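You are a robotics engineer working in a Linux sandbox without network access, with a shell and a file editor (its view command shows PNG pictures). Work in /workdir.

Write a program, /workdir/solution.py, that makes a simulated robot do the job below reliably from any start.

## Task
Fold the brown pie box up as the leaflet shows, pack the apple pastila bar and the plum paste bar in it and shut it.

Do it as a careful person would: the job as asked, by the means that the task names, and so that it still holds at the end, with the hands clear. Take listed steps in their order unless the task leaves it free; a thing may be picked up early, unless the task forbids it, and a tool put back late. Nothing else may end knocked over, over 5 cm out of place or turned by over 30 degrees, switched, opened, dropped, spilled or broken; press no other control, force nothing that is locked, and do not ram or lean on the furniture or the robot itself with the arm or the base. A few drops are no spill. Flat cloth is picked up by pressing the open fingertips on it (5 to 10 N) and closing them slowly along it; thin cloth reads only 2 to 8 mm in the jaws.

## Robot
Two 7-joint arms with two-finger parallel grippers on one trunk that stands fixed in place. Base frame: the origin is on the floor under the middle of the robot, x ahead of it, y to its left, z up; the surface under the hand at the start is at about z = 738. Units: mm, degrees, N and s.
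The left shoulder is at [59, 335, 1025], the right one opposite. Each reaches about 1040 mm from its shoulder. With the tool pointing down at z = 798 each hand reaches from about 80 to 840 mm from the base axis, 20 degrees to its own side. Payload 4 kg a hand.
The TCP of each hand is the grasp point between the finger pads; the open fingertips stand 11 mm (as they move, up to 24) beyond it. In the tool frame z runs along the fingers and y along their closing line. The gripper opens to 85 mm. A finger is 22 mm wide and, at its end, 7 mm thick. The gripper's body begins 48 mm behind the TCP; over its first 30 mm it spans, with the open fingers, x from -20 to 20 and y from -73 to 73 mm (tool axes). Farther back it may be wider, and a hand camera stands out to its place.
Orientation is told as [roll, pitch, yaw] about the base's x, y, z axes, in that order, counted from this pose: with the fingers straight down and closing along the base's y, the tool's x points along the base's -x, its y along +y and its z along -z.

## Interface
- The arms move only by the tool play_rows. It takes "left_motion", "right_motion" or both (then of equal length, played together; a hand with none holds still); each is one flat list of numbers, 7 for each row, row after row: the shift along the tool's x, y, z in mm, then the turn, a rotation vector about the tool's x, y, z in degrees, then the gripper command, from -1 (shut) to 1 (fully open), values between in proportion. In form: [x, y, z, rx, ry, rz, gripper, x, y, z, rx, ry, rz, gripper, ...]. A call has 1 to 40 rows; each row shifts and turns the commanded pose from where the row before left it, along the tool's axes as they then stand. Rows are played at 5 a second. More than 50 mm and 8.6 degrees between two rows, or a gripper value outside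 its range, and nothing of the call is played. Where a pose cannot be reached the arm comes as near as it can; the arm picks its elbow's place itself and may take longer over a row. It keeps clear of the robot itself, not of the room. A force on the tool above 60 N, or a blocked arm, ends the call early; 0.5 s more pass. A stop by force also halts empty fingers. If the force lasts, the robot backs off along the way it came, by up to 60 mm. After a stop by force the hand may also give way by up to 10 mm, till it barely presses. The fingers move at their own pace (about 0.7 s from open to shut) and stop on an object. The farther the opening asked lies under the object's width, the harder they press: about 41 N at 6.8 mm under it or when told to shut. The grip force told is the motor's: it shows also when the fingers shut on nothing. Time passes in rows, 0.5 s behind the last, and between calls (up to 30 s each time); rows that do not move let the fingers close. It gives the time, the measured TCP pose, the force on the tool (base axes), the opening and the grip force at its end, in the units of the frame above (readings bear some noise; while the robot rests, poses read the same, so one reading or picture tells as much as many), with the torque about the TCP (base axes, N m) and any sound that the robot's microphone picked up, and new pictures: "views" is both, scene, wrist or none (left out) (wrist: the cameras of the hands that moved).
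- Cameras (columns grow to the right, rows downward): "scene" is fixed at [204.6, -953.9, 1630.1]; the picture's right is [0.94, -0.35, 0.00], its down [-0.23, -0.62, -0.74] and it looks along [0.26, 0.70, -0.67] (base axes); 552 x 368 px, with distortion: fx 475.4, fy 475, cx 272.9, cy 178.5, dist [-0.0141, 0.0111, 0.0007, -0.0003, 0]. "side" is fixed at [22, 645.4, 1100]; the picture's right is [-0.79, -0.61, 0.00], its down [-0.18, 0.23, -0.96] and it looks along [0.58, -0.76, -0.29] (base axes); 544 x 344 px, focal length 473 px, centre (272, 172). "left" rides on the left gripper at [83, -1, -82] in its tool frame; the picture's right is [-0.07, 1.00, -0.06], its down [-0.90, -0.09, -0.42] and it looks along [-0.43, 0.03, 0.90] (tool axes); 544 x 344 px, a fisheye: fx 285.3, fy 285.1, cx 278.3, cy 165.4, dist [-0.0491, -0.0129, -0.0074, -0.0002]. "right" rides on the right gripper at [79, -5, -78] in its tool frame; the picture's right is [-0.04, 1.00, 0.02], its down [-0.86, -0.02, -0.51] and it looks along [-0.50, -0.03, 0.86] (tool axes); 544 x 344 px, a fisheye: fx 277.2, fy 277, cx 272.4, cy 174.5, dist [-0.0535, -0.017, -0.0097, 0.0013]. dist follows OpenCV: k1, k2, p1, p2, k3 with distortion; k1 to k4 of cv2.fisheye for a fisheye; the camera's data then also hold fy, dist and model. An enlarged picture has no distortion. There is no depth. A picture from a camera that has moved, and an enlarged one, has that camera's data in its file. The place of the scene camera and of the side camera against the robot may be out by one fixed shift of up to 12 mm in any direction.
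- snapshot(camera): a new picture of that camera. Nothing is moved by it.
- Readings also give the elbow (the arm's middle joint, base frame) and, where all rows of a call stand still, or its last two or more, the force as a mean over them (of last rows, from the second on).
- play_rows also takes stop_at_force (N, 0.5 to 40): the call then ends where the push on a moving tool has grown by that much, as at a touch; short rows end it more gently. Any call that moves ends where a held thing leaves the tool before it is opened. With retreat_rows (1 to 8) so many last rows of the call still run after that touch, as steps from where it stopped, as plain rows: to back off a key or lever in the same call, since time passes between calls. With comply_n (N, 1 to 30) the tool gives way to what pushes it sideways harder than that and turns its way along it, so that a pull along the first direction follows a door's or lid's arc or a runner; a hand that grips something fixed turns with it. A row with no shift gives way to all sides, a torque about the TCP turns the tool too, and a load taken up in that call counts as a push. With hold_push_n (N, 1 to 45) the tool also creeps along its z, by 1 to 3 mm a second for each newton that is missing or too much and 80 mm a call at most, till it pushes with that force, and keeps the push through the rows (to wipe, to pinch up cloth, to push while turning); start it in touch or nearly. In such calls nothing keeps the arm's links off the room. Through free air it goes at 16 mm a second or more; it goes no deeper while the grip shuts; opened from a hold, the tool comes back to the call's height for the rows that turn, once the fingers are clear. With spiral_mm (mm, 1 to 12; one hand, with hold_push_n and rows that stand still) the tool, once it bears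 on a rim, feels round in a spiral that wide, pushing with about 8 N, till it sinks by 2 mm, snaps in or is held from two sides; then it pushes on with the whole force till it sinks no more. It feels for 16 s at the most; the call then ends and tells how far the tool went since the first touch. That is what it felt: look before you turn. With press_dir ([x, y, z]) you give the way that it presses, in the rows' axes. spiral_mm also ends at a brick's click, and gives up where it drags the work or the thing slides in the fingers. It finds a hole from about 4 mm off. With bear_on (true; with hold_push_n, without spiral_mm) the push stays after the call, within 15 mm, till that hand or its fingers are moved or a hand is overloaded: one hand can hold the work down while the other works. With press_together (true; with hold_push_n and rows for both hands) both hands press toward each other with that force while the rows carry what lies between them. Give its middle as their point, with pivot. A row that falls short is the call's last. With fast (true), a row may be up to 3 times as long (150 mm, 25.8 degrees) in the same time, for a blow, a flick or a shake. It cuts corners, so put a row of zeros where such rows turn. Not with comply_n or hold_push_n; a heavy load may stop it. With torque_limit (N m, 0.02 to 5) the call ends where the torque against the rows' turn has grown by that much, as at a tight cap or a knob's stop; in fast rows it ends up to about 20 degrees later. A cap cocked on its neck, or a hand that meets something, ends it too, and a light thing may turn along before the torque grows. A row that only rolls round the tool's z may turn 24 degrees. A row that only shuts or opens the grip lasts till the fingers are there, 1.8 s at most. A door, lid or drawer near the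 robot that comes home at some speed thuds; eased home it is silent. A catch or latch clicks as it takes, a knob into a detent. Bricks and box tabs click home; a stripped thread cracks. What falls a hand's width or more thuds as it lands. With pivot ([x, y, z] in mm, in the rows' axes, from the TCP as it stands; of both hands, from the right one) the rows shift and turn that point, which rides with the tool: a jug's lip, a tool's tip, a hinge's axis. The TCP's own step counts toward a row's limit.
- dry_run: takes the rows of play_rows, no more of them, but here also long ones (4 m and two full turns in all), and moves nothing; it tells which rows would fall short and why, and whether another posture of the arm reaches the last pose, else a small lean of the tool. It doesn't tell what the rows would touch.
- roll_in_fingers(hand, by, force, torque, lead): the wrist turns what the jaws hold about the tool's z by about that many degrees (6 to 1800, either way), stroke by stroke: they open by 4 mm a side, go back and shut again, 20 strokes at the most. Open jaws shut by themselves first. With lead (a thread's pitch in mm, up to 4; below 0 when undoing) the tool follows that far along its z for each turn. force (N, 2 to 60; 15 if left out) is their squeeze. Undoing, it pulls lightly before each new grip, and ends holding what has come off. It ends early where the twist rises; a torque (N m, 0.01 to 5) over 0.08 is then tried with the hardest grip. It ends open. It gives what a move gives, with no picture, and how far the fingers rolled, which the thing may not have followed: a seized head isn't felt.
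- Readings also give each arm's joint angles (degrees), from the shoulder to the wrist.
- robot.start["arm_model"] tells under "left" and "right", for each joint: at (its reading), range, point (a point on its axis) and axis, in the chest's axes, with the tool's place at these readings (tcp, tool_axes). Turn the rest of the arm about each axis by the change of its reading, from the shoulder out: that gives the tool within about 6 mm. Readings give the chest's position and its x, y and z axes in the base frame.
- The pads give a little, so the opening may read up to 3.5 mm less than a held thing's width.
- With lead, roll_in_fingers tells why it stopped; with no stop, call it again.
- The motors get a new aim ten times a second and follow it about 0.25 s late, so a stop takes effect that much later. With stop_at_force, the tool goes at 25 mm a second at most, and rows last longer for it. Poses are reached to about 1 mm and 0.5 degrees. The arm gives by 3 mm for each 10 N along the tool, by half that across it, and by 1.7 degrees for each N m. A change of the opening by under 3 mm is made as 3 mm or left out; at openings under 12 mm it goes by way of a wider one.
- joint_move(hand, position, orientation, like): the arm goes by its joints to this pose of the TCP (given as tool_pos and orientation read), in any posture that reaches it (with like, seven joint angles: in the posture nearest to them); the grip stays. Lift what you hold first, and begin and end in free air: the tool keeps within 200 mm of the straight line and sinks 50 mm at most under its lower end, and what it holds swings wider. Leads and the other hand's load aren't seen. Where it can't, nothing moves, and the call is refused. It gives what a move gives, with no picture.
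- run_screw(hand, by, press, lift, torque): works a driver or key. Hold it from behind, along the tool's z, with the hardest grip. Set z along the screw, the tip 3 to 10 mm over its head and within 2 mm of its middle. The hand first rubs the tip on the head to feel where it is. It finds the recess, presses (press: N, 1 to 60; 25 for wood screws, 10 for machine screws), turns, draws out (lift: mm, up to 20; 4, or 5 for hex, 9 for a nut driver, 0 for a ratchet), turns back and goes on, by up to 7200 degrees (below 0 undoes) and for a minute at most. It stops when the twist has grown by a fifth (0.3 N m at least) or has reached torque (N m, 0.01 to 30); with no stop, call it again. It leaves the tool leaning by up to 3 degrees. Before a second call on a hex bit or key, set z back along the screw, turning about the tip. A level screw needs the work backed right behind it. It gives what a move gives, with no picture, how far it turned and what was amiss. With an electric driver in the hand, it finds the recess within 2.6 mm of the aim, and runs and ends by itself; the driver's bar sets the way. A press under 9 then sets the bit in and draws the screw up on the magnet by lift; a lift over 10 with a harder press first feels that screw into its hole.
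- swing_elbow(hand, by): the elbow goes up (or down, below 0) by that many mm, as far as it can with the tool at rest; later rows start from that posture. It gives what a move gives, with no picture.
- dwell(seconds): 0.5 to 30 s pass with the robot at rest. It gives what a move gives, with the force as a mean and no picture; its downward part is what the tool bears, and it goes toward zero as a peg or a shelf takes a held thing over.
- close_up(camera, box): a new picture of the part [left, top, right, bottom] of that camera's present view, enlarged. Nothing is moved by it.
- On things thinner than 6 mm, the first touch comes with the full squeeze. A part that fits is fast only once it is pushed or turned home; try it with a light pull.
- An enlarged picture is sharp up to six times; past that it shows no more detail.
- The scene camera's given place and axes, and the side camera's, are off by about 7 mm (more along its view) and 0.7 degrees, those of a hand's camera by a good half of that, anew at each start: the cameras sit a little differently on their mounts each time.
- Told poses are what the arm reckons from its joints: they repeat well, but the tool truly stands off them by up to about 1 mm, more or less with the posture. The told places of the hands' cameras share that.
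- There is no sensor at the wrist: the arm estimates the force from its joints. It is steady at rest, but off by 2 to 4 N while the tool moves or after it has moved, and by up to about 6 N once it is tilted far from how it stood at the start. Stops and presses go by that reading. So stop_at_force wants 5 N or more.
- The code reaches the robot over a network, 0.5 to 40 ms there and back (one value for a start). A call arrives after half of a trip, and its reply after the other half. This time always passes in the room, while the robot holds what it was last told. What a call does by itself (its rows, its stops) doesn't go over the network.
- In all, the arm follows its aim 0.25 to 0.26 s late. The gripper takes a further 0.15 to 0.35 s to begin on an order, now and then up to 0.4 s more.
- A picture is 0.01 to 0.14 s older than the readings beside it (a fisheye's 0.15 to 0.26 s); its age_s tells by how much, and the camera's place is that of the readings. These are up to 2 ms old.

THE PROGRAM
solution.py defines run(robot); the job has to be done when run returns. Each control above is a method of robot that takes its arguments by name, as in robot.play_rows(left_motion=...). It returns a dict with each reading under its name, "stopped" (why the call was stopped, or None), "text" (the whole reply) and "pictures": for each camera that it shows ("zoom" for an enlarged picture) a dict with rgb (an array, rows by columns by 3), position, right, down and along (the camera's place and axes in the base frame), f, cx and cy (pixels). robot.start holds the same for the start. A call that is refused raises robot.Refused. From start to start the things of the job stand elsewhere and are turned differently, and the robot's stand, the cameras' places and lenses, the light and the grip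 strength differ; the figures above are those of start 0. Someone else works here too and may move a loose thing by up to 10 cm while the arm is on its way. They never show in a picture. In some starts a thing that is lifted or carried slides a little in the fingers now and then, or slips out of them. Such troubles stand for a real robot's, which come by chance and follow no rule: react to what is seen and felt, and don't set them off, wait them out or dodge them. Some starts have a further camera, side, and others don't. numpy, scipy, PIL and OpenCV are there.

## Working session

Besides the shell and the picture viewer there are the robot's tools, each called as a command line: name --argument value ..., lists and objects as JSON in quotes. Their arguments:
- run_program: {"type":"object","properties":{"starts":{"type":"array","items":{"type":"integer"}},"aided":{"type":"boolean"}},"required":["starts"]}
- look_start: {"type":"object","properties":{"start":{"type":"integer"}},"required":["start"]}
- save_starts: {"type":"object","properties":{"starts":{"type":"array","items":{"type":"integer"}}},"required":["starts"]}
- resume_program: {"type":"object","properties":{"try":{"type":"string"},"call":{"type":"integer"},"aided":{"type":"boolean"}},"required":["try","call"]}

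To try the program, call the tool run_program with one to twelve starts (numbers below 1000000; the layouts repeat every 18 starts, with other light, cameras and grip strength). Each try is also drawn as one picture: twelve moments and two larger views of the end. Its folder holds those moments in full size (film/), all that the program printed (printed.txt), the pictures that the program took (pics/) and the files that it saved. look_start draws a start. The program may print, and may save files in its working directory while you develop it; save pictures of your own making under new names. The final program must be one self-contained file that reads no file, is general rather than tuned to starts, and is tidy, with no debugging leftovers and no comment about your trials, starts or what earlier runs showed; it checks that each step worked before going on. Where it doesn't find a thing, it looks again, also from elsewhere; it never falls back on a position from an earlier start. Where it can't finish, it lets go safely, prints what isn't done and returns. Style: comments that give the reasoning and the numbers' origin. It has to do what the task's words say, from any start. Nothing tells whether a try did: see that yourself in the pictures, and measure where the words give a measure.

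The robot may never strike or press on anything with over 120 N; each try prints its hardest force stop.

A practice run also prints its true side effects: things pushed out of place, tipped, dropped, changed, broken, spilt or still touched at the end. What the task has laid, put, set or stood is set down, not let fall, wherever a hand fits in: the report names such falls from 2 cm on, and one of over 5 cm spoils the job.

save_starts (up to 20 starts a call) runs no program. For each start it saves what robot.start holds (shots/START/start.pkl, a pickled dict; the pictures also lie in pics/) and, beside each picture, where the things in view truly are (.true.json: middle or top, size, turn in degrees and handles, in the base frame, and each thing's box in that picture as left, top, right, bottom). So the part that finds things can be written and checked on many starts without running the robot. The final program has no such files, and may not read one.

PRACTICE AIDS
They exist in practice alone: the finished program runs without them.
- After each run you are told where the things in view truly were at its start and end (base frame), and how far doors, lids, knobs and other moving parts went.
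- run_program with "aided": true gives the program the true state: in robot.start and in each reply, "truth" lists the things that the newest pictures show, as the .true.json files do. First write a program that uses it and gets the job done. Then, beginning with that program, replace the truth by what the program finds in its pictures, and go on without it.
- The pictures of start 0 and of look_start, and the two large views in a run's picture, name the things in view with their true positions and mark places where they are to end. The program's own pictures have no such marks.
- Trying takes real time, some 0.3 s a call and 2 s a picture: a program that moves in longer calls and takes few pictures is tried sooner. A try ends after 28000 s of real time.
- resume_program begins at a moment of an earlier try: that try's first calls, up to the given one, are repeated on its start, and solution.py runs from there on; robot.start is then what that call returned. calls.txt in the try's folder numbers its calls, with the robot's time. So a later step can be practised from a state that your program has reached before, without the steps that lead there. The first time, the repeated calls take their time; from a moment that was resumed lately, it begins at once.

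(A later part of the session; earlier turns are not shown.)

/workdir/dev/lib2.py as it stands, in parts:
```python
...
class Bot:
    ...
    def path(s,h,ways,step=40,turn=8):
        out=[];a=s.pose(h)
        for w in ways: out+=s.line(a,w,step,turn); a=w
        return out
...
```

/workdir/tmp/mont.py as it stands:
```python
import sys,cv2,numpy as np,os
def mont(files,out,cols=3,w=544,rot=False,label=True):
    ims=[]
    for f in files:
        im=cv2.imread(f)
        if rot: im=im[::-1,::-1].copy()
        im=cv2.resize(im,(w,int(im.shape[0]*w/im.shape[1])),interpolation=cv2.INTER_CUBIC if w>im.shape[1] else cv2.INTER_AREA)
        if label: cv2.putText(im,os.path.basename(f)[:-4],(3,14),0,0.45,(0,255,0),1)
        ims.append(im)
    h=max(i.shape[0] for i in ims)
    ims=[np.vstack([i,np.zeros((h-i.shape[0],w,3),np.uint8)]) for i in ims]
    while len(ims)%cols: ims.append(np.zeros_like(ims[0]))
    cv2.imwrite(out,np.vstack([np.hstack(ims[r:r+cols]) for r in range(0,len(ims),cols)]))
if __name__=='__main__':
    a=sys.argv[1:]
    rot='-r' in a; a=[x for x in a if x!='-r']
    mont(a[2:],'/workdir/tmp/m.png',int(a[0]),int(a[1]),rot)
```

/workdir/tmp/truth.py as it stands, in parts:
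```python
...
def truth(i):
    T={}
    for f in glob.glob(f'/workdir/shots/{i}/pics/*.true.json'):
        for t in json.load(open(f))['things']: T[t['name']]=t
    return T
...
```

```bash
cd /workdir; cat dev/sA.py; echo ------------; cat dev/sD.py
```

```text
def side(b,s,H,Y=-22):
    W=b.W; R=lean(90); off=(0,7*s,0)
    def at(x,z,R=R): return tip((s*(W/2+x),Y,z),R,0,off)
    def arc(a,r=H-15): return at(r*cosd(a)+1.5*sind(a),1.5+r*sind(a)-1.5*cosd(a))
    b.go('right',at(H+8,100),at(H+8,8),at(H+8,8))
    b.go('right',at(H+8,-2),at(H+8,-2),step=3); z0=tipof(b,'right',off,True)[2]
    b.go('right',at(H-8,z0-1.5),at(H-8,z0-1.5),step=3)
    r=s*tipof(b,'right',off,True)[0]-W/2; c=r-(H-8)
    b.go('right',*[at(r*cosd(a)-c,z0+r*sind(a)) for a in np.arange(0,37,3)],hold_push_n=11,press_dir=list(R.T@V(-s,0,0))); b.rep('up',['right'])
    b.go('right',at(H+10,z0+20),at(H+10,z0+20),step=6); sync(b,'right'); b.go('right',at(H+6,2),step=6); b.rep('off',[])
    if b.ang('ns' if s<0 else 'fs')<3: raise RuntimeError('no lift')
    b.go('right',at(H-6,2),*[at(H*cosd(a)-5,H*sind(a)-7) for a in np.arange(10,62,5)],step=5); b.rep('up',['right'])
    b.go('right',at(H+9,20),at(H+9,3),at(H-2,3),at(H-18,20),at(H-36,H-24),at(6,H-16),*[arc(a) for a in (100,110,120,130,140,150)],step=6)
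    b.play(right=[arc(a) for a in (154,158,162,165,168)]+[arc(168)]*7,hold_push_n=24,press_dir=list(R.T@V(0,0,-1))); b.rep('over',['right'])
    b.go('right',*[arc(a) for a in (160,140,120,100,80)],at(25,100),at(25,100),step=10); sync(b,'right'); b.rep('off',[])
def ear(b,s,e,H,a1=150,wall=86):
    up=V(s*cosd(wall),0,sind(wall)); hinge=V(s*b.W/2,e*(b.L/2-3.5),1.5); r=40; d=s*e; a0=-22
    def at(a,h,w,out=0):
        Q=rot(up,d*a); return tip(hinge+up*h+Q@V(s*out,e*r,0),Q@lean(180-d*90,s*(90-wall),0),w)
    b.go('right',at(a0,H+30,56,5)); b.go('right',at(a0,H-28,56,5),step=15)
    b.play(right=[at(a0,H-28,w) for w in (40,24,12,0,0,0)]+[at(a,H-28,0) for a in np.linspace(a0,a1,23)]+[at(a1,H-28,0)]*26); b.rep('ear',['right'])
    b.play(right=[at(a,H-28,0) for a in np.linspace(a1,90,9)]+[at(90,H-28,28)]*3)
    b.go('right',at(90,H+30,28),step=15); b.rep('off',[]); b.frame()
def front(b,H):
    W,L=b.W,b.L
    R=lean(180,-12,0); off=(0,7,0); D=2*H+5; P=H+3.5
    def at(y,z,R=R,w=0,off=off): return tip((0,L/2+y,z),R,w,off)
    b.go('left',at(D+10,30),at(D+10,10),at(D+10,10)); b.go('left',at(D+10,-2),at(D+10,-2),step=3); z0=tipof(b,'left',off,True)[2]
    b.go('left',at(D-11,z0-2.5),at(D-11,z0-2.5),step=3)
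    r=tipof(b,'left',off,True)[1]-L/2-P; c=r+P-(D-11)
    b.go('left',*[at(P+r*cosd(a)-c,z0+r*sind(a)) for a in np.arange(0,46,3)],hold_push_n=10,press_dir=list(R.T@V(0,-1,0))); b.rep('up',['left'])
    b.go('left',at(D+10,z0+25),at(D+14,z0+20),at(D+14,z0+20),step=6); sync(b,'left'); b.rep('off',[])
    R2=lean(180,-12,10); r=H+2
    def pad(y,z,R=R,w=70): return tip((0,L/2+y,z),R,w,(0,-w/2,0))
    def mid(y,z,w): return tip((0,L/2+y,z),R,w)
    b.go('left',pad(D+8,30,R2),pad(D+8,30,R2),pad(D+8,30,R2),pad(D+8,z0+1.5,R2),step=10)
    a0=8
    b.go('left',*[pad(P+(r-5)*cosd(a),z0+1.5+(r-3)*(sind(a)-sind(a0)),R2) for a in range(a0,60,5)],pad(P+14,42),pad(P+4,42),step=5); b.rep('up',['left'])
    b.play(left=[pad(P+4,42,R,w) for w in (70,60,50,40,30,20,12,3)]+[mid(P+2.5,42,0)]*4)
    def up(a,w): return mid(H*cosd(a)+7*cosd(45+a/2),36+H*sind(a)+7*sind(45+a/2),w)
    b.go('left',*[up(a,0) for a in range(5,61,5)]); b.rep('raise',['left'])
    b.play(left=[up(60,14)]*2+[up(a,14) for a in range(65,96,5)]+[up(95,14)]*14); b.rep('raise',['left'])
    b.play(left=[mid(0,101,16),mid(8,101,24),mid(20,100,30),mid(35,98,36),mid(45,98,40),mid(48,115,40),mid(50,135,40)]); b.rep('open',['left'])
def roll(b,H):
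    W,L=b.W,b.L
    def at(y,z,w): return tip((0,L/2+y,z),lean(180,-12,0),w)
    def inner(y,z,w,l): return tip((0,L/2+y,z),lean(180,-12,l),w,(0,w/2,0))
    u=lambda a:V(cosd(a),sind(a))
    def link(f,g,l,w=None,r=38):
        p=V(0,1.5)+H*u(f)+7*u(f+.32*g)+r*u(f+g)+1.5*u(f+g-90)
        if w is None: w=((p-V(0,1.5))@u(f+90)+2.5)/cosd(l-90+f)
        return inner(*p,w,l)
    b.go('left',inner(90,135,70,10),inner(85,80,70,10),step=15)
    for f,g,l,w in [(45,35,10,70),(70,50,15,70),(78,80,25,70),(80,105,25,70),(82,120,22,None),(85,135,14,None),(88,150,6,None),(90,168,0,None)]:
        b.go('left',link(f,g,l,w),step=4); b.rep(f'roll{f},{g}',['left'])
        if b.last['stopped'] or np.linalg.norm(b.force('left'))>25: b.zoom('scene',(0,60,40),240); return
    for w in (13,9):
        b.play(left=[at(-3.5,24,w)]*4); b.rep(f'pinch{w}',['left']); print(b.last['left_grip_force'])
    b.zoom('scene',(0,60,40),240)
    b.play(left=[at(-3.5,24,40)]*4); b.rep('open',['left'])
def run(robot):
    b=Bot(robot); b.frame(); W,L,H=b.W,b.L,58
    RL=lean(180,0,30)
    hold(b,'left',(0,50),RL)
    side(b,-1,H); b.frame()
    b.go('right',tip((0,-60,110),lean(90),0))
    side(b,1,H); b.frame()
    b.go('right',tip((40,-130,110),lean(90),0),tip((40,-130,110),lean(180),0))
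    ear(b,1,-1,H); ear(b,-1,-1,H)
    unhold(b,'left',75); hold(b,'left',(20,L/2+100),RL)
    ear(b,-1,1,H); b.go('right',tip((0,40,100),lean(180),30)); ear(b,1,1,H)
    hold(b,'right',(0,-30),lean(90,0,-15),top=100)
    unhold(b,'left',30)
    front(b,H); b.frame(); roll(b,H)
------------
H=58; LID=154; FL=51
u=lambda a:V(0,-cosd(a),sind(a))
def wing(b,s,al,la,a,w,out=0):
    t=al+la; Q=rot(u(t),s*a); h=V(s*(b.W/2-5.5),-b.L/2,1.5)+u(al)*H+u(t)*(LID-42+out)
    return tip(h+Q@V(s*29,0,0),Q@RX(90-t)@lean(180),w)
def flap(b,al,la,f,w,out=0,be=0):
    t=al+la; h=V(0,-b.L/2,1.5)+u(al)*H+u(t)*LID+u(t+f)*(FL-27+out)
    return tip(h,RX(90-t-f)@lean(180,-be,0),w)
def ls(a,b,n): return np.linspace(a,b,n+1)[1:]
def lidphase(b):
    W,L=b.W,b.L; RF=lean(180,-12,0); G=tip((0,L/2-3.5,24),RF,0)
    unhold(b,'right',100)
    b.go('left',(G[0]+V(0,80,0),RF,0),step=10); b.rep('shift',['left']); b.frame()
    def tilt(way,t):
        c=V(0,L/2+1.5,0); Q=RX(-t); return (c+Q@(way[0]-c),Q@way[1],way[2])
    T=28
    b.go('right',tip((-100,-220,160),lean(135,0,-30),85),tip((-110,-380,260),lean(180,0,-62),85))
    b.play(left=[tilt(G,t) for t in np.linspace(0,T,10)]); b.rep('tilt',['left'])
    b.go('right',tilt(wing(b,-1,-3,0,0,85,110),T),tilt(wing(b,-1,-3,0,0,85),T),step=25); b.play(right=[tilt(wing(b,-1,-3,0,0,0),T)]*3); b.rep('fork')
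    ts=np.linspace(T,0,12)
    b.play(left=[tilt(G,t) for t in ts],right=[tilt(wing(b,-1,T-t,0,0,0),t) for t in ts])
    b.play(right=[wing(b,-1,al,0,0,0) for al in ls(T,88,12)]); b.rep('back')
    A=32
    b.play(left=[tilt(G,t) for t in ts[::-1]],right=[tilt(wing(b,-1,al,0,0,0),t) for t,al in zip(ts[::-1],np.linspace(88,A,12))])
    def crease(s,al):
        P=lambda a,w,out=0: tilt(wing(b,s,al,0,a,w,out),T)
        b.play(right=[P(0,0)]*3+[P(a,0) for a in ls(0,102,14)]+[P(102,0)]*15); b.rep('wing')
        b.play(right=[P(a,0) for a in ls(102,56,7)]+[P(56,40)]*3)
        b.go('right',P(56,40,110),step=25); b.rep('off',[])
    crease(-1,A); al=b.ang('bw')
    b.go('right',tilt(wing(b,1,al,0,0,85,110),T),tilt(wing(b,1,al,0,0,85),T),step=25); crease(1,al); al=b.ang('bw')
    b.go('right',tilt(flap(b,al,0,0,85,45),T),tilt(flap(b,al,0,0,85),T),step=25); b.play(right=[tilt(flap(b,al,0,0,0),T)]*3); b.rep('pinch')
    q=ls((T,al,0),(0,1,100),20)
    b.play(left=[tilt(G,t) for t,_,_ in q],right=[tilt(flap(b,a,0,f,0),t) for t,a,f in q]+[flap(b,1,0,100,0)]*10); b.rep('flap')
    R=lean(180)
    def farc(a,r=36): return tip(V(0,-L/2-H-LID,1.5)+u(a)*r+u(a-90)*1.5,R,30,(0,15,0))
    b.play(right=[flap(b,1,0,100,30)]*2); b.go('right',*[farc(a) for a in (100,115,130,145,160,176)],step=6); b.play(right=[farc(176)]*28); b.rep('over')
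    b.go('right',*[farc(a) for a in (150,125,100,85)],farc(88,75),step=8); b.rep('off',[])
    R=lean(90)
    for s in (1,-1):
        def at(x,n): return tip(V(s*(W/2-5.5+x),-L/2-H-72,1.5+n),R,0,(0,7*s,0))
        def arc(a,r=37): return at(r*cosd(a)+1.5*sind(a),r*sind(a)-1.5*cosd(a))
        b.go('right',at(48,90),at(48,18),step=25)
        b.go('right',at(25,24),at(6,33),*[arc(a) for a in (100,115,130,145,160,176)],step=6); b.play(right=[arc(176)]*5); b.rep('over')
        b.go('right',arc(135),arc(115),arc(90),at(20,50),at(20,90),step=10); b.rep('off',[])
    b.go('right',(lid(b,30,0,70,-25,-90)[0]+V(0,0,60),lean(180,0,-40),0),tilt(lid(b,-2,0,70,-15,-90,T),T))
    b.play(left=[tilt(G,t) for t in np.linspace(0,T,10)]); b.rep('tilt',['left'])
    b.go('right',tilt(lid(b,-2,0,70,-15,0,T),T),tilt(lid(b,0,0,70,T=T),T),step=20)
    b.play(left=[tilt(G,t) for t in ts],right=[tilt(lid(b,(T-t)*1.2,(T-t)*.3,70,T=t),t) for t in ts]); b.rep('down')
    b.play(right=[lid(b,al,la,s) for al,la,s in ls((T*1.2,T*.3,70),(90,22,74),16)]+[lid(b,90,22,74)]*22); b.rep('up')
    b.play(right=[lid(b,al,la,74) for al,la in ls((90,22),(24,4),16)]); b.rep('rest')
def lid(b,al,la,s,n=-1.5,y=0,T=0):
    t=al+la; R=RX(max(104-t,35+T))@lean(270)
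    return tip(V(0,-b.L/2+y,1.5)+u(al)*H+u(t)*s+u(t+90)*n,R,0,(11 if t+T<145 else -11,0,0))
def bar(b,name,Y,regrip):
    b.snap('scene'); t=b.T[name]; c=b.B.T@(V(*t['centre'])-b.O); yaw=(t['yaw']-b.T['brown pie box']['yaw']+90)%180+90; R=lean(yaw); w=t['size'][1]
    b.go('left',tip((*c[:2],130),R,w+16),tip(c-V(0,0,6),R,w+16),step=25); g=tip(c-V(0,0,6),R,w); b.play(left=[(g[0],R,w-2)]*4); b.rep('grip',['left']); print(b.last['left_grip_force'])
    R2=lean(180); P=lambda y,z,o=w-2: (tip((0,y,z),R2,w)[0],R2,o); y0=0 if regrip else Y
    b.go('left',(g[0]+V(0,0,80),R),P(y0,100),P(y0,14),step=20); b.go('left',P(y0,7),step=3); b.play(left=[P(y0,7,w+5)]*3); b.rep('set',['left'])
    if regrip:
        b.go('left',P(y0,17,w+5),step=5); b.play(left=[P(y0,17)]*4); b.go('left',P(y0,19),P(Y,19),P(Y,17),step=5); b.play(left=[P(Y,17,w+5)]*3); b.rep('shift',['left'])
    b.go('left',P(Y,100,w+5),step=15); b.snap('scene'); print(b.B.T@(V(*b.T[name]['centre'])-b.O))
def close(b):
    W,L=b.W,b.L; RT=lean(90,0,55)
    b.go('left',tip((0,L/2+40,100),RT,80),tip((0,L/2+14,35),RT,80,(11,0,0)),tip((0,L/2+3,35),RT,80,(11,0,0))); b.rep('stop',['left'])
    for al,la,s,y in ((45,10,70,0),(65,15,71,0),(90,25,73,1),(90,45,76,2),(90,60,80,2),(90,70,84,2),(90,80,88,2),(90,90,92,2)):
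        b.go('right',lid(b,al,la,s,y=y),step=5); b.rep(f'{al},{la}',['right'])
        if np.linalg.norm(b.force('right'))>12: b.zoom('scene',(0,0,50),300); return
    b.go('right',lid(b,90,90,96,3),lid(b,90,90,96,3),step=2); b.rep('press'); call(b,'dwell',seconds=6); b.zoom('scene',(0,0,50),300)
    b.go('right',lid(b,90,90,95,-6),lid(b,90,90,95,-150),step=10); b.rep('off'); call(b,'dwell',seconds=3); b.snap('scene'); b.rep('end',[]); b.zoom('scene',(0,0,50),300)
def run(robot):
    b=Bot(robot); b.frame(); W,L=b.W,b.L
    lidphase(b)
    p,R=b.pose('left'); b.play(left=[(p,R,30)]*2); b.go('left',(p+V(0,0,90),R)); b.rep('free',[]); b.frame()
    bar(b,'apple pastila bar',L/2-50,True); bar(b,'plum paste bar',-L/2+42,False); b.frame()
    close(b)
```

```bash
cd /workdir; cat runs/040_start16/printed.txt | cut -c1-260; ls runs/040_start16 runs/040_start16/pics runs/040_start16/film
```

```text
98 unhold | r e[-5 -1 1] F[1 0 1] g0 | iw=94 box[0, -1, 2] y168 t0
99 free | r e[0 0 0] F[-1 0 0] g0 |  box[0, -1, 2] y168 t0
100 shift | l e[-0 -0 2] F[-1 0 -0] g10 |  box[-1, 80, 2] y168 t0
102 tilt | l e[-1 -1 2] F[-0 -0 -1] g10 | bw=-2 box[-2, 10, 41] y168 t27
104 fork | l e[-1 -1 2] F[-0 -0 -2] g10 | r e[-1 1 0] F[-1 -1 -1] g3 | bw=-1 box[-2, 9, 41] y168 t27
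106 back | l e[-1 0 1] F[-0 1 0] g10 | r e[-0 -0 0] F[0 -1 -1] g3 | nbe=89 fbe=89 fw=90 bw=87 lid=1 box[-2, 0, 2] y168 t1
108 wing | l e[-1 -0 2] F[1 -2 -1] g10 | r e[-2 0 1] F[-2 1 -1] g3 | nbe=88 fbe=88 lid=-4 nw=102 box[-2, 10, 42] y168 t28
110 off | bw=34 lid=-2 nw=56 box[-2, 10, 40] y168 t27
112 wing | l e[-1 -0 1] F[-3 2 -1] g10 | r e[-1 0 1] F[0 -1 0] g3 | fwg=102 box[-2, 10, 40] y168 t27
114 off | bw=35 fwg=56 box[-2, 10, 40] y168 t27
116 pinch | l e[-2 -0 1] F[0 -1 -1] g10 | r e[-1 1 1] F[-0 0 -0] g3 | lid=-0 box[-2, 10, 40] y168 t27
117 flap | l e[-0 2 3] F[-0 4 -1] g10 | r e[-1 -2 -0] F[-0 -5 3] g3 | flap=100 box[-1, 2, 2] y168 t1
120 over | l e[-1 -1 2] F[1 1 -2] g10 | r e[-0 0 2] F[-1 -2 4] g30 | bw=0 flap=172 box[-1, 0, 1] y168 t0
121 off | flap=102 box[-2, -1, 2] y168 t0
124 over | l e[-2 -1 2] F[-3 -1 0] g10 | r e[0 1 4] F[0 0 6] g0 | fwg=160 box[-6, -1, 2] y166 t0
125 off | bw=2 fwg=86 box[-3, -2, 2] y168 t0
128 over | l e[-1 -1 2] F[3 -1 -0] g10 | r e[1 1 2] F[-3 1 6] g0 | bw=0 nw=165 box[2, -1, 1] y171 t0
129 off | nw=89 box[-1, -1, 1] y169 t0
131 tilt | l e[-1 -0 2] F[-0 0 -1] g10 | lid=-3 flap=105 box[-2, 9, 40] y168 t27
133 down | l e[-2 -1 2] F[2 -0 -3] g10 | r e[-0 1 -0] F[-1 -0 2] g0 | lid=-0 flap=101 box[-3, -2, 1] y168 t0
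134 up | l e[-2 -1 2] F[-2 0 -1] g10 | r e[-0 0 -0] F[1 -0 0] g0 |  box[-3, -2, 1] y168 t0
135 rest | l e[-2 -1 2] F[0 -1 -2] g10 | r e[0 0 -0] F[-2 1 2] g0 |  box[-3, -2, 1] y168 t0
137 free | fw=90 wt=85 box[-3, -2, 1] y168 t0
140 grip | l e[-3 -1 3] F[-1 -1 1] g44 |  box[0, 0, 2] y168 t0
17.2
143 set | l e[-1 -1 4] F[-1 -1 -1] g50 |  box[0, 0, 2] y168 t0
147 shift | l e[-2 -1 2] F[-0 -3 3] g49 |  box[0, 0, 3] y168 t1
[ 2.1501543  33.17192844 14.        ]
152 grip | l e[-3 -1 4] F[0 1 2] g41 |  box[0, 0, 2] y168 t0
30.4
   >> 153 ['stopped in row 2 (left hand): the held thing left the tool; the commanded pose is now the measured one']
156 set | l e[-0 0 -1] F[0 1 -0] g49 |  box[0, 0, 2] y168 t0
[-113.85129102  333.61936924   21.        ]
159 stop | l e[-0 0 -2] F[-1 2 -0] g80 | flap=100 box[0, 0, 2] y168 t0
160 45,10 | r e[-0 0 0] F[-0 -2 -1] g0 |  box[0, 0, 2] y168 t0
161 65,15 | r e[-0 -0 0] F[-1 -1 -0] g0 |  box[0, 0, 2] y168 t0
162 90,25 | r e[0 -0 -1] F[-0 -0 1] g0 |  box[0, 0, 2] y168 t0
163 90,45 | r e[-0 -1 0] F[-0 -2 1] g0 |  box[0, 0, 2] y168 t0
164 90,60 | r e[0 0 -1] F[-1 -1 1] g0 |  box[0, 0, 2] y168 t0
165 90,70 | r e[0 -0 -0] F[0 -1 -0] g0 |  box[0, 0, 2] y168 t0
166 90,80 | r e[-0 -0 -0] F[-0 1 0] g0 |  box[0, 0, 2] y168 t0
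167 90,90 | r e[-0 -1 -0] F[-1 -0 2] g0 |  box[0, 0, 2] y168 t0
168 press | l e[-0 0 -1] F[0 1 -1] g80 | r e[-0 -0 -0] F[-3 -0 1] g0 |  box[0, 0, 2] y168 t0
171 off | l e[-0 0 -1] F[0 1 -1] g80 | r e[-0 -1 1] F[-1 0 -1] g0 |  box[0, 0, 2] y168 t0
173 end |  box[0, 0, 2] y168 t0
runs/040_start16:
calls.txt
film
film.png
pics
printed.txt
readings.txt
solution.py
state.pkl

runs/040_start16/film:
00_274s.png
01_290s.png
02_324s.png
03_342s.png
04_363s.png
05_383s.png
06_416s.png
07_437s.png
08_437s.png
09_455s.png
10_491s.png
11_491s.png

runs/040_start16/pics:
180_scene.json
180_scene.png
191_scene.json
191_scene.png
192_scene.json
192_scene.png
200_scene.json
200_scene.png
213_zoom.json
213_zoom.png
216_scene.json
216_scene.png
217_zoom.json
217_zoom.png
```

```bash
cd /workdir; cat runs/040_start16/calls.txt | cut -c1-120 | sed -n 95,175p; tail -n 30 runs/032_start16/solution.py; tail -n 45 runs/033_start16/solution.py | head -30
```

```text
95 282.4 s play_rows
96 285.2 s play_rows
97 286.9 s play_rows
98 290.2 s play_rows
99 291.7 s play_rows
100 294.6 s play_rows
101 298.6 s play_rows
102 301.1 s play_rows
103 303.4 s play_rows
104 304.6 s play_rows
105 307.5 s play_rows
106 310.4 s play_rows
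107 313.5 s play_rows
108 320.4 s play_rows
109 322.9 s play_rows
110 324.4 s play_rows
111 327.7 s play_rows
112 334.6 s play_rows
113 337.2 s play_rows
114 338.8 s play_rows
115 341.3 s play_rows
116 342.5 s play_rows
117 349.0 s play_rows
118 350.3 s play_rows
119 353.4 s play_rows
120 359.6 s play_rows
121 362.9 s play_rows
122 366.4 s play_rows
123 370.9 s play_rows
124 372.4 s play_rows
125 375.9 s play_rows
126 378.8 s play_rows
127 383.4 s play_rows
128 384.9 s play_rows
129 388.2 s play_rows
130 393.9 s play_rows
131 396.4 s play_rows
132 398.3 s play_rows
133 401.2 s play_rows
134 409.3 s play_rows
135 413.1 s play_rows
136 414.4 s play_rows
137 415.5 s play_rows
138 415.5 s snapshot
139 418.9 s play_rows
140 420.2 s play_rows
141 425.5 s play_rows
142 426.6 s play_rows
143 428.8 s play_rows
144 429.9 s play_rows
145 431.6 s play_rows
146 434.1 s play_rows
147 435.6 s play_rows
148 437.4 s play_rows
149 437.4 s snapshot
150 437.4 s snapshot
151 441.5 s play_rows
152 443.7 s play_rows
153 444.4 s play_rows
154 450.6 s play_rows
155 451.7 s play_rows
156 453.2 s play_rows
157 455.1 s play_rows
158 455.2 s snapshot
159 459.1 s play_rows
160 462.2 s play_rows
161 465.3 s play_rows
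162 468.6 s play_rows
163 470.4 s play_rows
164 472.3 s play_rows
165 473.4 s play_rows
166 474.7 s play_rows
167 476.2 s play_rows
168 477.5 s play_rows
169 484.0 s dwell
170 484.1 s close_up
171 487.8 s play_rows
172 491.3 s dwell
173 491.3 s snapshot
174 491.4 s close_up
        p,R=b.pose(h); b.play(**{h:[(p+d*e/k,R)]*3})
def sync(b,h):
    b.cmd[h]=b.meas_base(h); b.save()
def hold(b,h,pt,R,F=40,top=60):
    b.go(h,tip((*pt,top),R,0),tip((*pt,14),R,0),tip((*pt,9),R,0)); p,R=b.pose(h)
    b.play(**{h:[(p,R)]*16},hold_push_n=F,press_dir=list(R.T@V(0,0,-1)),bear_on=True,comply_n=2); b.rep('hold',[h]); b.frame()
def unhold(b,h,up=60):
    p,R=b.pose(h)
    b.play(**{h:[(p,R)]*14},hold_push_n=1,press_dir=list(R.T@V(0,0,-1)),comply_n=2); b.rep('unhold',[h])
    b.go(h,(p+V(0,0,6),R),(p+V(0,0,up),R),(p+V(0,0,up),R)); sync(b,h); b.rep('free',[h]); b.frame()
def run(robot):
    b=Bot(robot); b.frame(); W,L,H=b.W,b.L,58
    def at(y,z,w): return tip((0,L/2+y,z),lean(180,-12,0),w)
    def inner(y,z,w,l): return tip((0,L/2+y,z),lean(180,-12,l),w,(0,w/2,0))
    u=lambda a:V(cosd(a),sind(a))
    def link(f,g,l,w=None,r=38):
        p=V(0,1.5)+H*u(f)+7*u(f+.5*g)+r*u(f+g)+1.5*u(f+g-90)
        if w is None: w=((p-V(0,1.5))@u(f+90)+2.5)/cosd(l-90+f)
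        return inner(*p,w,l)
    for f,g,l,w in [(85,135,14,None),(88,150,6,None),(90,160,0,None),(90,170,0,None)]:
        for k in range(3):
            b.go('left',link(f,g,l,w),link(f,g,l,w),step=4); b.rep(f'roll{f},{g}',['left'])
            if not b.last['stopped']: break
        if np.linalg.norm(b.force('left'))>25: b.zoom('scene',(0,60,40),240); return
    for w in (13,9,0):
        b.play(left=[at(-3.5,24,w)]*4); b.rep(f'pinch{w}',['left']); print(b.last['left_grip_force'])
    b.zoom('scene',(0,60,40),240)
    b.play(left=[at(-3.5,24,40)]*4); b.rep('open',['left','right'])
    b.go('left',at(-3.5,90,40),at(30,120,40),step=10); b.rep('up',['left'])
    b.zoom('scene',(0,60,40),240)
    b.cmd[h]=(p,R); b.save(); print(h,b.last[h+'_joint angles'],np.round(b.meas(h)[0]-way[0],1))
def servo(b,h,d,F,f0,k=2.,n=2):
    d=V(*d)
    for i in range(n):
        e=F+(b.force(h)-f0)@d
        if abs(e)<1.5: break
        p,R=b.pose(h); b.play(**{h:[(p+d*e/k,R)]*3})
def sync(b,h):
    b.cmd[h]=b.meas_base(h); b.save()
def hold(b,h,pt,R,F=40,top=60):
    b.go(h,tip((*pt,top),R,0),tip((*pt,14),R,0),tip((*pt,9),R,0)); p,R=b.pose(h)
    b.play(**{h:[(p,R)]*16},hold_push_n=F,press_dir=list(R.T@V(0,0,-1)),bear_on=True,comply_n=2); b.rep('hold',[h]); b.frame()
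def unhold(b,h,up=60):
    p,R=b.pose(h)
    b.play(**{h:[(p,R)]*14},hold_push_n=1,press_dir=list(R.T@V(0,0,-1)),comply_n=2); b.rep('unhold',[h])
    b.go(h,(p+V(0,0,6),R),(p+V(0,0,up),R),(p+V(0,0,up),R)); sync(b,h); b.rep('free',[h]); b.frame()
def run(robot):
    b=Bot(robot); b.frame(); W,L,H=b.W,b.L,58; LID=154
    RF=lean(180,-12,0)
    def at(y,z,w): return tip((0,L/2+y,z),RF,w)
    b.go('left',at(-6,80,40),at(-6,80,0),at(-6,70,0),at(-6,68,0)); p,R=b.pose('left')
    b.play(left=[(p,R)]*12,hold_push_n=20,press_dir=list(R.T@V(0,0,-1))); b.rep('press',['left']); print(b.last['text'][:90],b.last['text'][-200:],tipof(b,'left',meas=True))
    b.go('left',at(-6,90,0),at(-6,90,0)); sync(b,'left'); b.rep('off',[])
    b.go('left',at(-3.5,85,40),at(-3.5,85,40),at(-3.5,24,40),step=15); b.play(left=[at(-3.5,24,0)]*3); b.rep('pinch',['left'])
    unhold(b,'right',100)
    u=lambda a:V(0,-cosd(a),sind(a))
    def tilt(way,t):
        c=V(0,L/2+1.5,0); Q=RX(-t); return (c+Q@(way[0]-c),Q@way[1],way[2])
    def wing(s,al,a,w,out=0):
        Q=rot(u(al),s*a); h=V(s*(W/2-5.5),-L/2,1.5)+u(al)*(H+LID-42+out)
```

View /workdir/runs/040_start16/film.png

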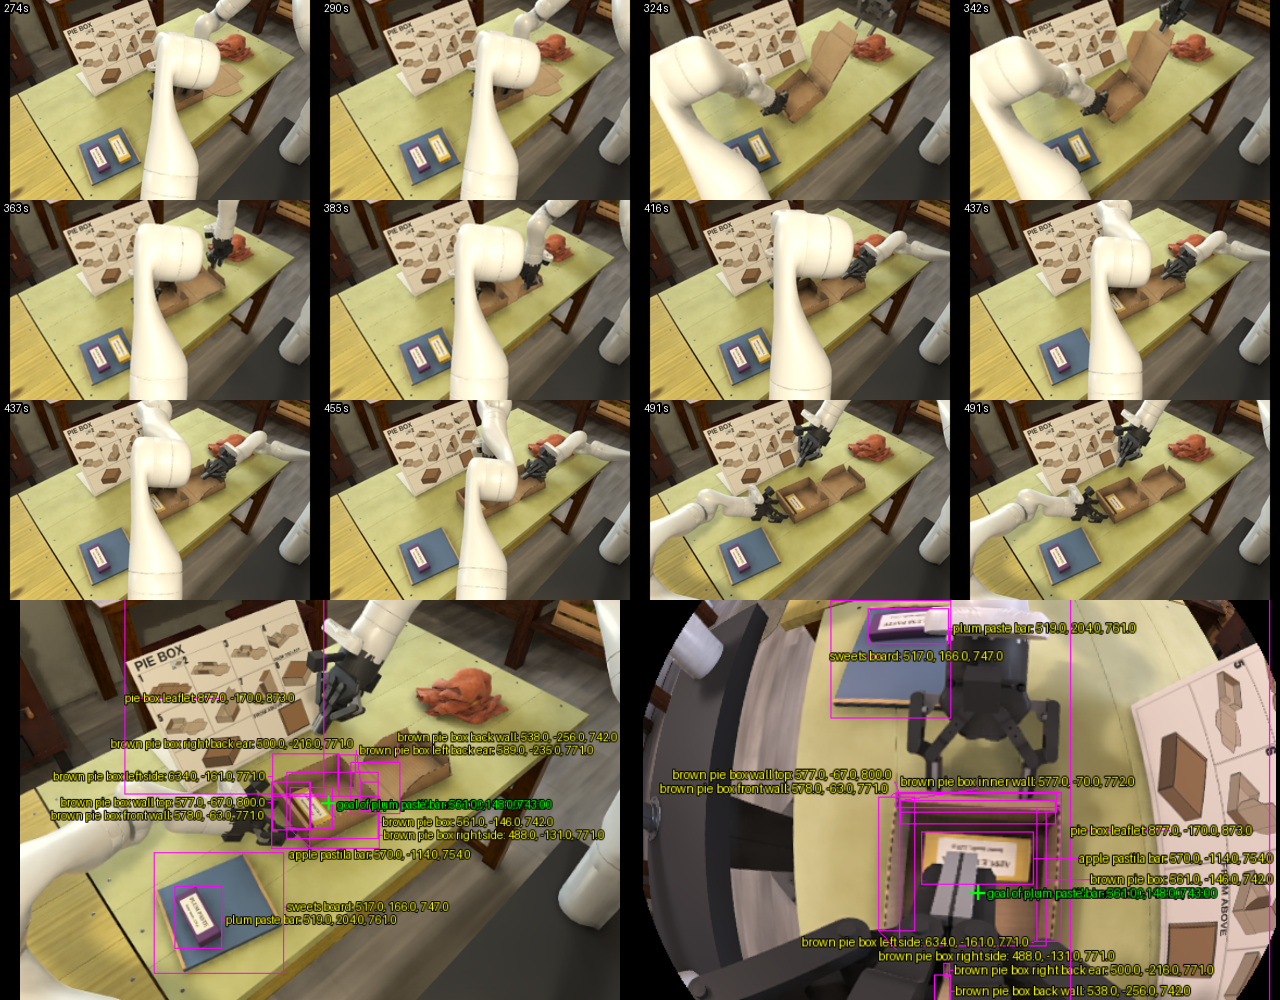

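```bash
cd /workdir; cat tmp/truth.py; python3 -c "
import sys; sys.path.insert(0,'tmp')
from truth import truth
for i in range(18):
    T=truth(i)
    print(i,[(k,T[k]['centre'],T[k]['size'],T[k]['yaw']) for k in T if 'bar' in k])
print(truth(16).keys())
print(truth(16)['brown pie box'])
print(truth(16)['brown pie box lid'])
print(truth(16)['plum paste bar'])
"
```

```text
import json,glob,pickle
def truth(i):
    T={}
    for f in glob.glob(f'/workdir/shots/{i}/pics/*.true.json'):
        for t in json.load(open(f))['things']: T[t['name']]=t
    return T
if __name__=='__main__':
    names=set()
    for i in range(18):
        T=truth(i); names|=set(T)
        s=pickle.load(open(f'/workdir/shots/{i}/start.pkl','rb'))
        b=T['brown pie box']
        print(i,b['centre'],b['size'],b['yaw'],b['foot_top_z'],T['brown pie box inside']['size'],[ (T[n]['centre'],T[n]['size'],T[n]['yaw']) for n in ['apple pastila bar','plum paste bar'] if n in T], s['left_tool_pos'],s['right_tool_pos'],list(s['pictures']))
    print(names)
    for n,t in truth(6).items(): print(t)
0 [('apple pastila bar', [536.0, 229.0, 757.0], [108.0, 44.0, 21.0], 19.0), ('plum paste bar', [516.0, 316.0, 757.0], [108.0, 44.0, 21.0], 11.0)]
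1 [('apple pastila bar', [727.0, 136.0, 762.0], [108.0, 44.0, 21.0], -122.0), ('plum paste bar', [769.0, 91.0, 762.0], [108.0, 44.0, 21.0], -124.0)]
2 [('apple pastila bar', [515.0, 112.0, 765.0], [108.0, 44.0, 21.0], -18.0), ('plum paste bar', [530.0, 178.0, 765.0], [108.0, 44.0, 21.0], -5.0)]
3 [('apple pastila bar', [686.0, 161.0, 768.0], [108.0, 44.0, 21.0], 30.0), ('plum paste bar', [645.0, 226.0, 768.0], [108.0, 44.0, 21.0], 55.0)]
4 [('apple pastila bar', [569.0, 233.0, 750.0], [108.0, 44.0, 21.0], -116.0), ('plum paste bar', [617.0, 182.0, 750.0], [108.0, 44.0, 21.0], 73.0)]
5 [('apple pastila bar', [655.0, 350.0, 760.0], [108.0, 44.0, 21.0], -167.0), ('plum paste bar', [593.0, 422.0, 760.0], [108.0, 44.0, 21.0], 43.0)]
6 [('apple pastila bar', [410.0, 18.0, 756.0], [108.0, 44.0, 21.0], -79.0), ('plum paste bar', [493.0, 55.0, 756.0], [108.0, 44.0, 21.0], -77.0)]
7 [('apple pastila bar', [504.0, 49.0, 755.0], [108.0, 44.0, 21.0], 75.0), ('plum paste bar', [583.0, 68.0, 755.0], [108.0, 44.0, 21.0], 74.0)]
8 [('apple pastila bar', [575.0, 62.0, 751.0], [108.0, 44.0, 21.0], 170.0), ('plum paste bar', [577.0, -4.0, 751.0], [108.0, 44.0, 21.0], -4.0)]
9 [('apple pastila bar', [591.0, 150.0, 764.0], [108.0, 44.0, 21.0], 125.0), ('plum paste bar', [558.0, 79.0, 764.0], [108.0, 44.0, 21.0], -57.0)]
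10 [('apple pastila bar', [437.0, 100.0, 756.0], [108.0, 44.0, 21.0], 84.0), ('plum paste bar', [523.0, 112.0, 756.0], [108.0, 44.0, 21.0], 97.0)]
11 [('apple pastila bar', [596.0, 134.0, 755.0], [108.0, 44.0, 21.0], -102.0), ('plum paste bar', [671.0, 180.0, 755.0], [108.0, 44.0, 21.0], 88.0)]
12 [('apple pastila bar', [510.0, 108.0, 764.0], [108.0, 44.0, 21.0], -141.0), ('plum paste bar', [471.0, 164.0, 764.0], [108.0, 44.0, 21.0], 43.0)]
13 [('apple pastila bar', [453.0, 117.0, 750.0], [108.0, 44.0, 21.0], -24.0), ('plum paste bar', [504.0, 201.0, 750.0], [108.0, 44.0, 21.0], -17.0)]
14 [('apple pastila bar', [591.0, 164.0, 751.0], [108.0, 44.0, 21.0], 170.0), ('plum paste bar', [569.0, 105.0, 751.0], [108.0, 44.0, 21.0], 171.0)]
15 [('apple pastila bar', [565.0, 52.0, 756.0], [108.0, 44.0, 21.0], -23.0), ('plum paste bar', [605.0, 100.0, 756.0], [108.0, 44.0, 21.0], -28.0)]
16 [('apple pastila bar', [498.0, 128.0, 761.0], [108.0, 44.0, 21.0], 167.0), ('plum paste bar', [519.0, 204.0, 761.0], [108.0, 44.0, 21.0], 170.0)]
17 [('apple pastila bar', [585.0, 302.0, 763.0], [108.0, 44.0, 21.0], 95.0), ('plum paste bar', [529.0, 240.0, 763.0], [108.0, 44.0, 21.0], 95.0)]
dict_keys(['brown pie box', 'apple pastila bar', 'brown pie box inside', 'plum paste bar', 'sweets board', 'brown pie box right side', 'brown pie box right back ear', 'brown pie box back wall', 'brown pie box right front ear', 'brown pie box left side', 'brown pie box front wall', 'brown pie box left back ear', 'brown pie box right lid wing', 'brown pie box lid', 'brown pie box wall top', 'brown pie box inner wall'])
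{'name': 'brown pie box', 'centre': [550.0, -223.0, 742.0], 'size': [148.0, 167.0, 3.0], 'yaw': 166.0, 'tilt': 0, 'foot_top_z': [740.0, 743.0], 'box': [25, 64, 103, 177]}
{'name': 'brown pie box lid', 'centre': [499.0, -438.0, 742.0], 'moves': 'turns', 'axis': [-0.97, 0.23, 0.0], 'pivot': [517.0, -361.0, 742.0], 'now': 0.0, 'shut_open': [90.0, 0.0], 'box': [-5, 66, 41, 159]}
{'name': 'plum paste bar', 'centre': [519.0, 204.0, 761.0], 'size': [108.0, 44.0, 21.0], 'yaw': 170.0, 'tilt': 0, 'foot_top_z': [750.0, 771.0], 'box': [285, 51, 346, 144]}
```

```bash
cd /workdir; python3 -c "
import json
for l in open('runs/040_start16/readings.txt'):
    r=json.loads(l)
    if 138<=r['n']<=157: print(r['n'],r.get('clock'),r['left_tool_pos'],r['left_orientation'],r['left_gripper_width'],r['left_grip_force'],r['left_force'],r['left_joint angles'])
"; python3 tmp/mont.py 2 600 runs/040_start16/pics/180_scene.png runs/040_start16/pics/192_scene.png runs/040_start16/pics/200_scene.png runs/040_start16/pics/217_zoom.png
```

```text
138 415.5 [573.2, -66.1, 880.3] [-0.4, 12.1, 168.2] 30.4 0.1 [-0.5, -0.1, 0.4] [47.4, 46.8, 14.0, 68.4, -5.4, 55.0, -24.2]
139 418.9 [495.1, 127.8, 775.9] [-0.3, -0.1, 167.0] 60.4 0.1 [0.4, 0.4, -1.6] [30.0, 43.0, 7.9, 99.2, -8.2, 38.6, -4.8]
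140 420.2 [495.2, 127.5, 779.9] [-0.2, 0.0, 167.0] 43.9 17.2 [-1.3, -0.3, 0.9] [30.1, 42.5, 7.9, 99.2, -8.1, 39.0, -4.8]
141 425.5 [559.4, -147.2, 776.9] [-0.2, 0.1, 168.0] 43.9 17.2 [0.9, 0.4, -2.2] [46.2, 68.2, 8.6, 39.5, -8.1, 72.8, -28.6]
142 426.6 [559.6, -146.7, 773.1] [-0.3, 0.1, 168.0] 43.9 17.5 [-1.6, 0.7, 4.4] [46.2, 68.5, 8.6, 39.4, -8.1, 72.6, -28.6]
143 428.8 [559.5, -146.6, 773.0] [-0.3, 0.1, 168.1] 49.5 0.0 [-1.1, -0.5, -0.7] [46.2, 68.5, 8.6, 39.5, -8.1, 72.5, -28.6]
144 429.9 [559.7, -146.7, 779.9] [-0.3, 0.2, 168.1] 49.5 0.0 [-0.7, -1.1, -0.7] [46.2, 67.9, 8.6, 39.4, -8.0, 73.0, -28.6]
145 431.6 [559.5, -146.5, 779.6] [-0.3, 0.1, 168.1] 43.9 17.5 [-0.9, -0.7, -0.8] [46.2, 67.9, 8.6, 39.5, -8.0, 73.0, -28.6]
146 434.1 [566.5, -114.1, 780.9] [-0.4, 0.2, 168.0] 43.9 17.1 [-1.3, 0.0, 2.9] [44.1, 64.7, 8.3, 46.6, -7.7, 69.1, -25.8]
147 435.6 [566.1, -114.1, 780.6] [-0.7, 0.2, 168.0] 49.2 0.1 [-1.0, -2.6, 2.6] [44.3, 64.8, 8.5, 46.5, -7.5, 69.2, -26.0]
148 437.4 [566.0, -113.9, 861.9] [-0.5, 0.2, 168.1] 49.5 0.0 [0.1, -0.4, -2.2] [44.0, 60.2, 8.5, 41.3, -7.0, 78.9, -26.4]
149 437.4 [566.0, -113.9, 861.9] [-0.5, 0.2, 168.1] 49.5 0.0 [0.1, -0.4, -2.2] [44.0, 60.2, 8.5, 41.3, -7.0, 78.9, -26.4]
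150 437.4 [566.0, -113.9, 861.9] [-0.5, 0.2, 168.1] 49.5 0.0 [0.1, -0.4, -2.2] [44.0, 60.2, 8.5, 41.3, -7.0, 78.9, -26.4]
151 441.5 [516.1, 204.0, 776.5] [-0.5, 0.0, 170.0] 60.4 0.1 [0.1, -0.1, -0.7] [20.4, 42.3, 7.3, 100.6, -7.2, 37.6, 0.8]
152 443.7 [516.3, 203.9, 780.6] [-0.5, 0.0, 170.4] 40.9 30.4 [0.7, 1.2, 1.9] [20.5, 41.8, 7.5, 100.5, -7.2, 38.2, 0.3]
153 444.4 [516.3, 203.3, 805.7] [-0.5, 0.1, 170.3] 41.9 0.1 [0.0, 1.0, 0.5] [20.8, 39.1, 7.8, 99.7, -6.6, 41.5, 0.0]
154 450.6 [552.1, -186.4, 775.2] [-0.1, 0.0, 167.9] 41.9 0.1 [-0.6, 0.5, -0.6] [47.8, 73.8, 7.3, 26.7, -7.0, 79.8, -32.3]
155 451.7 [552.2, -186.4, 768.4] [-0.1, 0.0, 167.9] 41.9 0.0 [0.4, 0.9, -0.6] [47.8, 74.2, 7.3, 26.9, -7.0, 79.1, -32.3]
156 453.2 [552.3, -186.4, 768.4] [-0.1, 0.0, 167.9] 48.8 0.1 [0.5, 1.0, -0.4] [47.8, 74.2, 7.3, 26.9, -7.0, 79.1, -32.4]
157 455.1 [551.9, -186.4, 861.8] [-0.1, 0.1, 167.9] 48.8 0.1 [0.1, -0.6, 0.5] [47.3, 71.3, 7.3, 16.4, -6.8, 92.4, -33.1]
```

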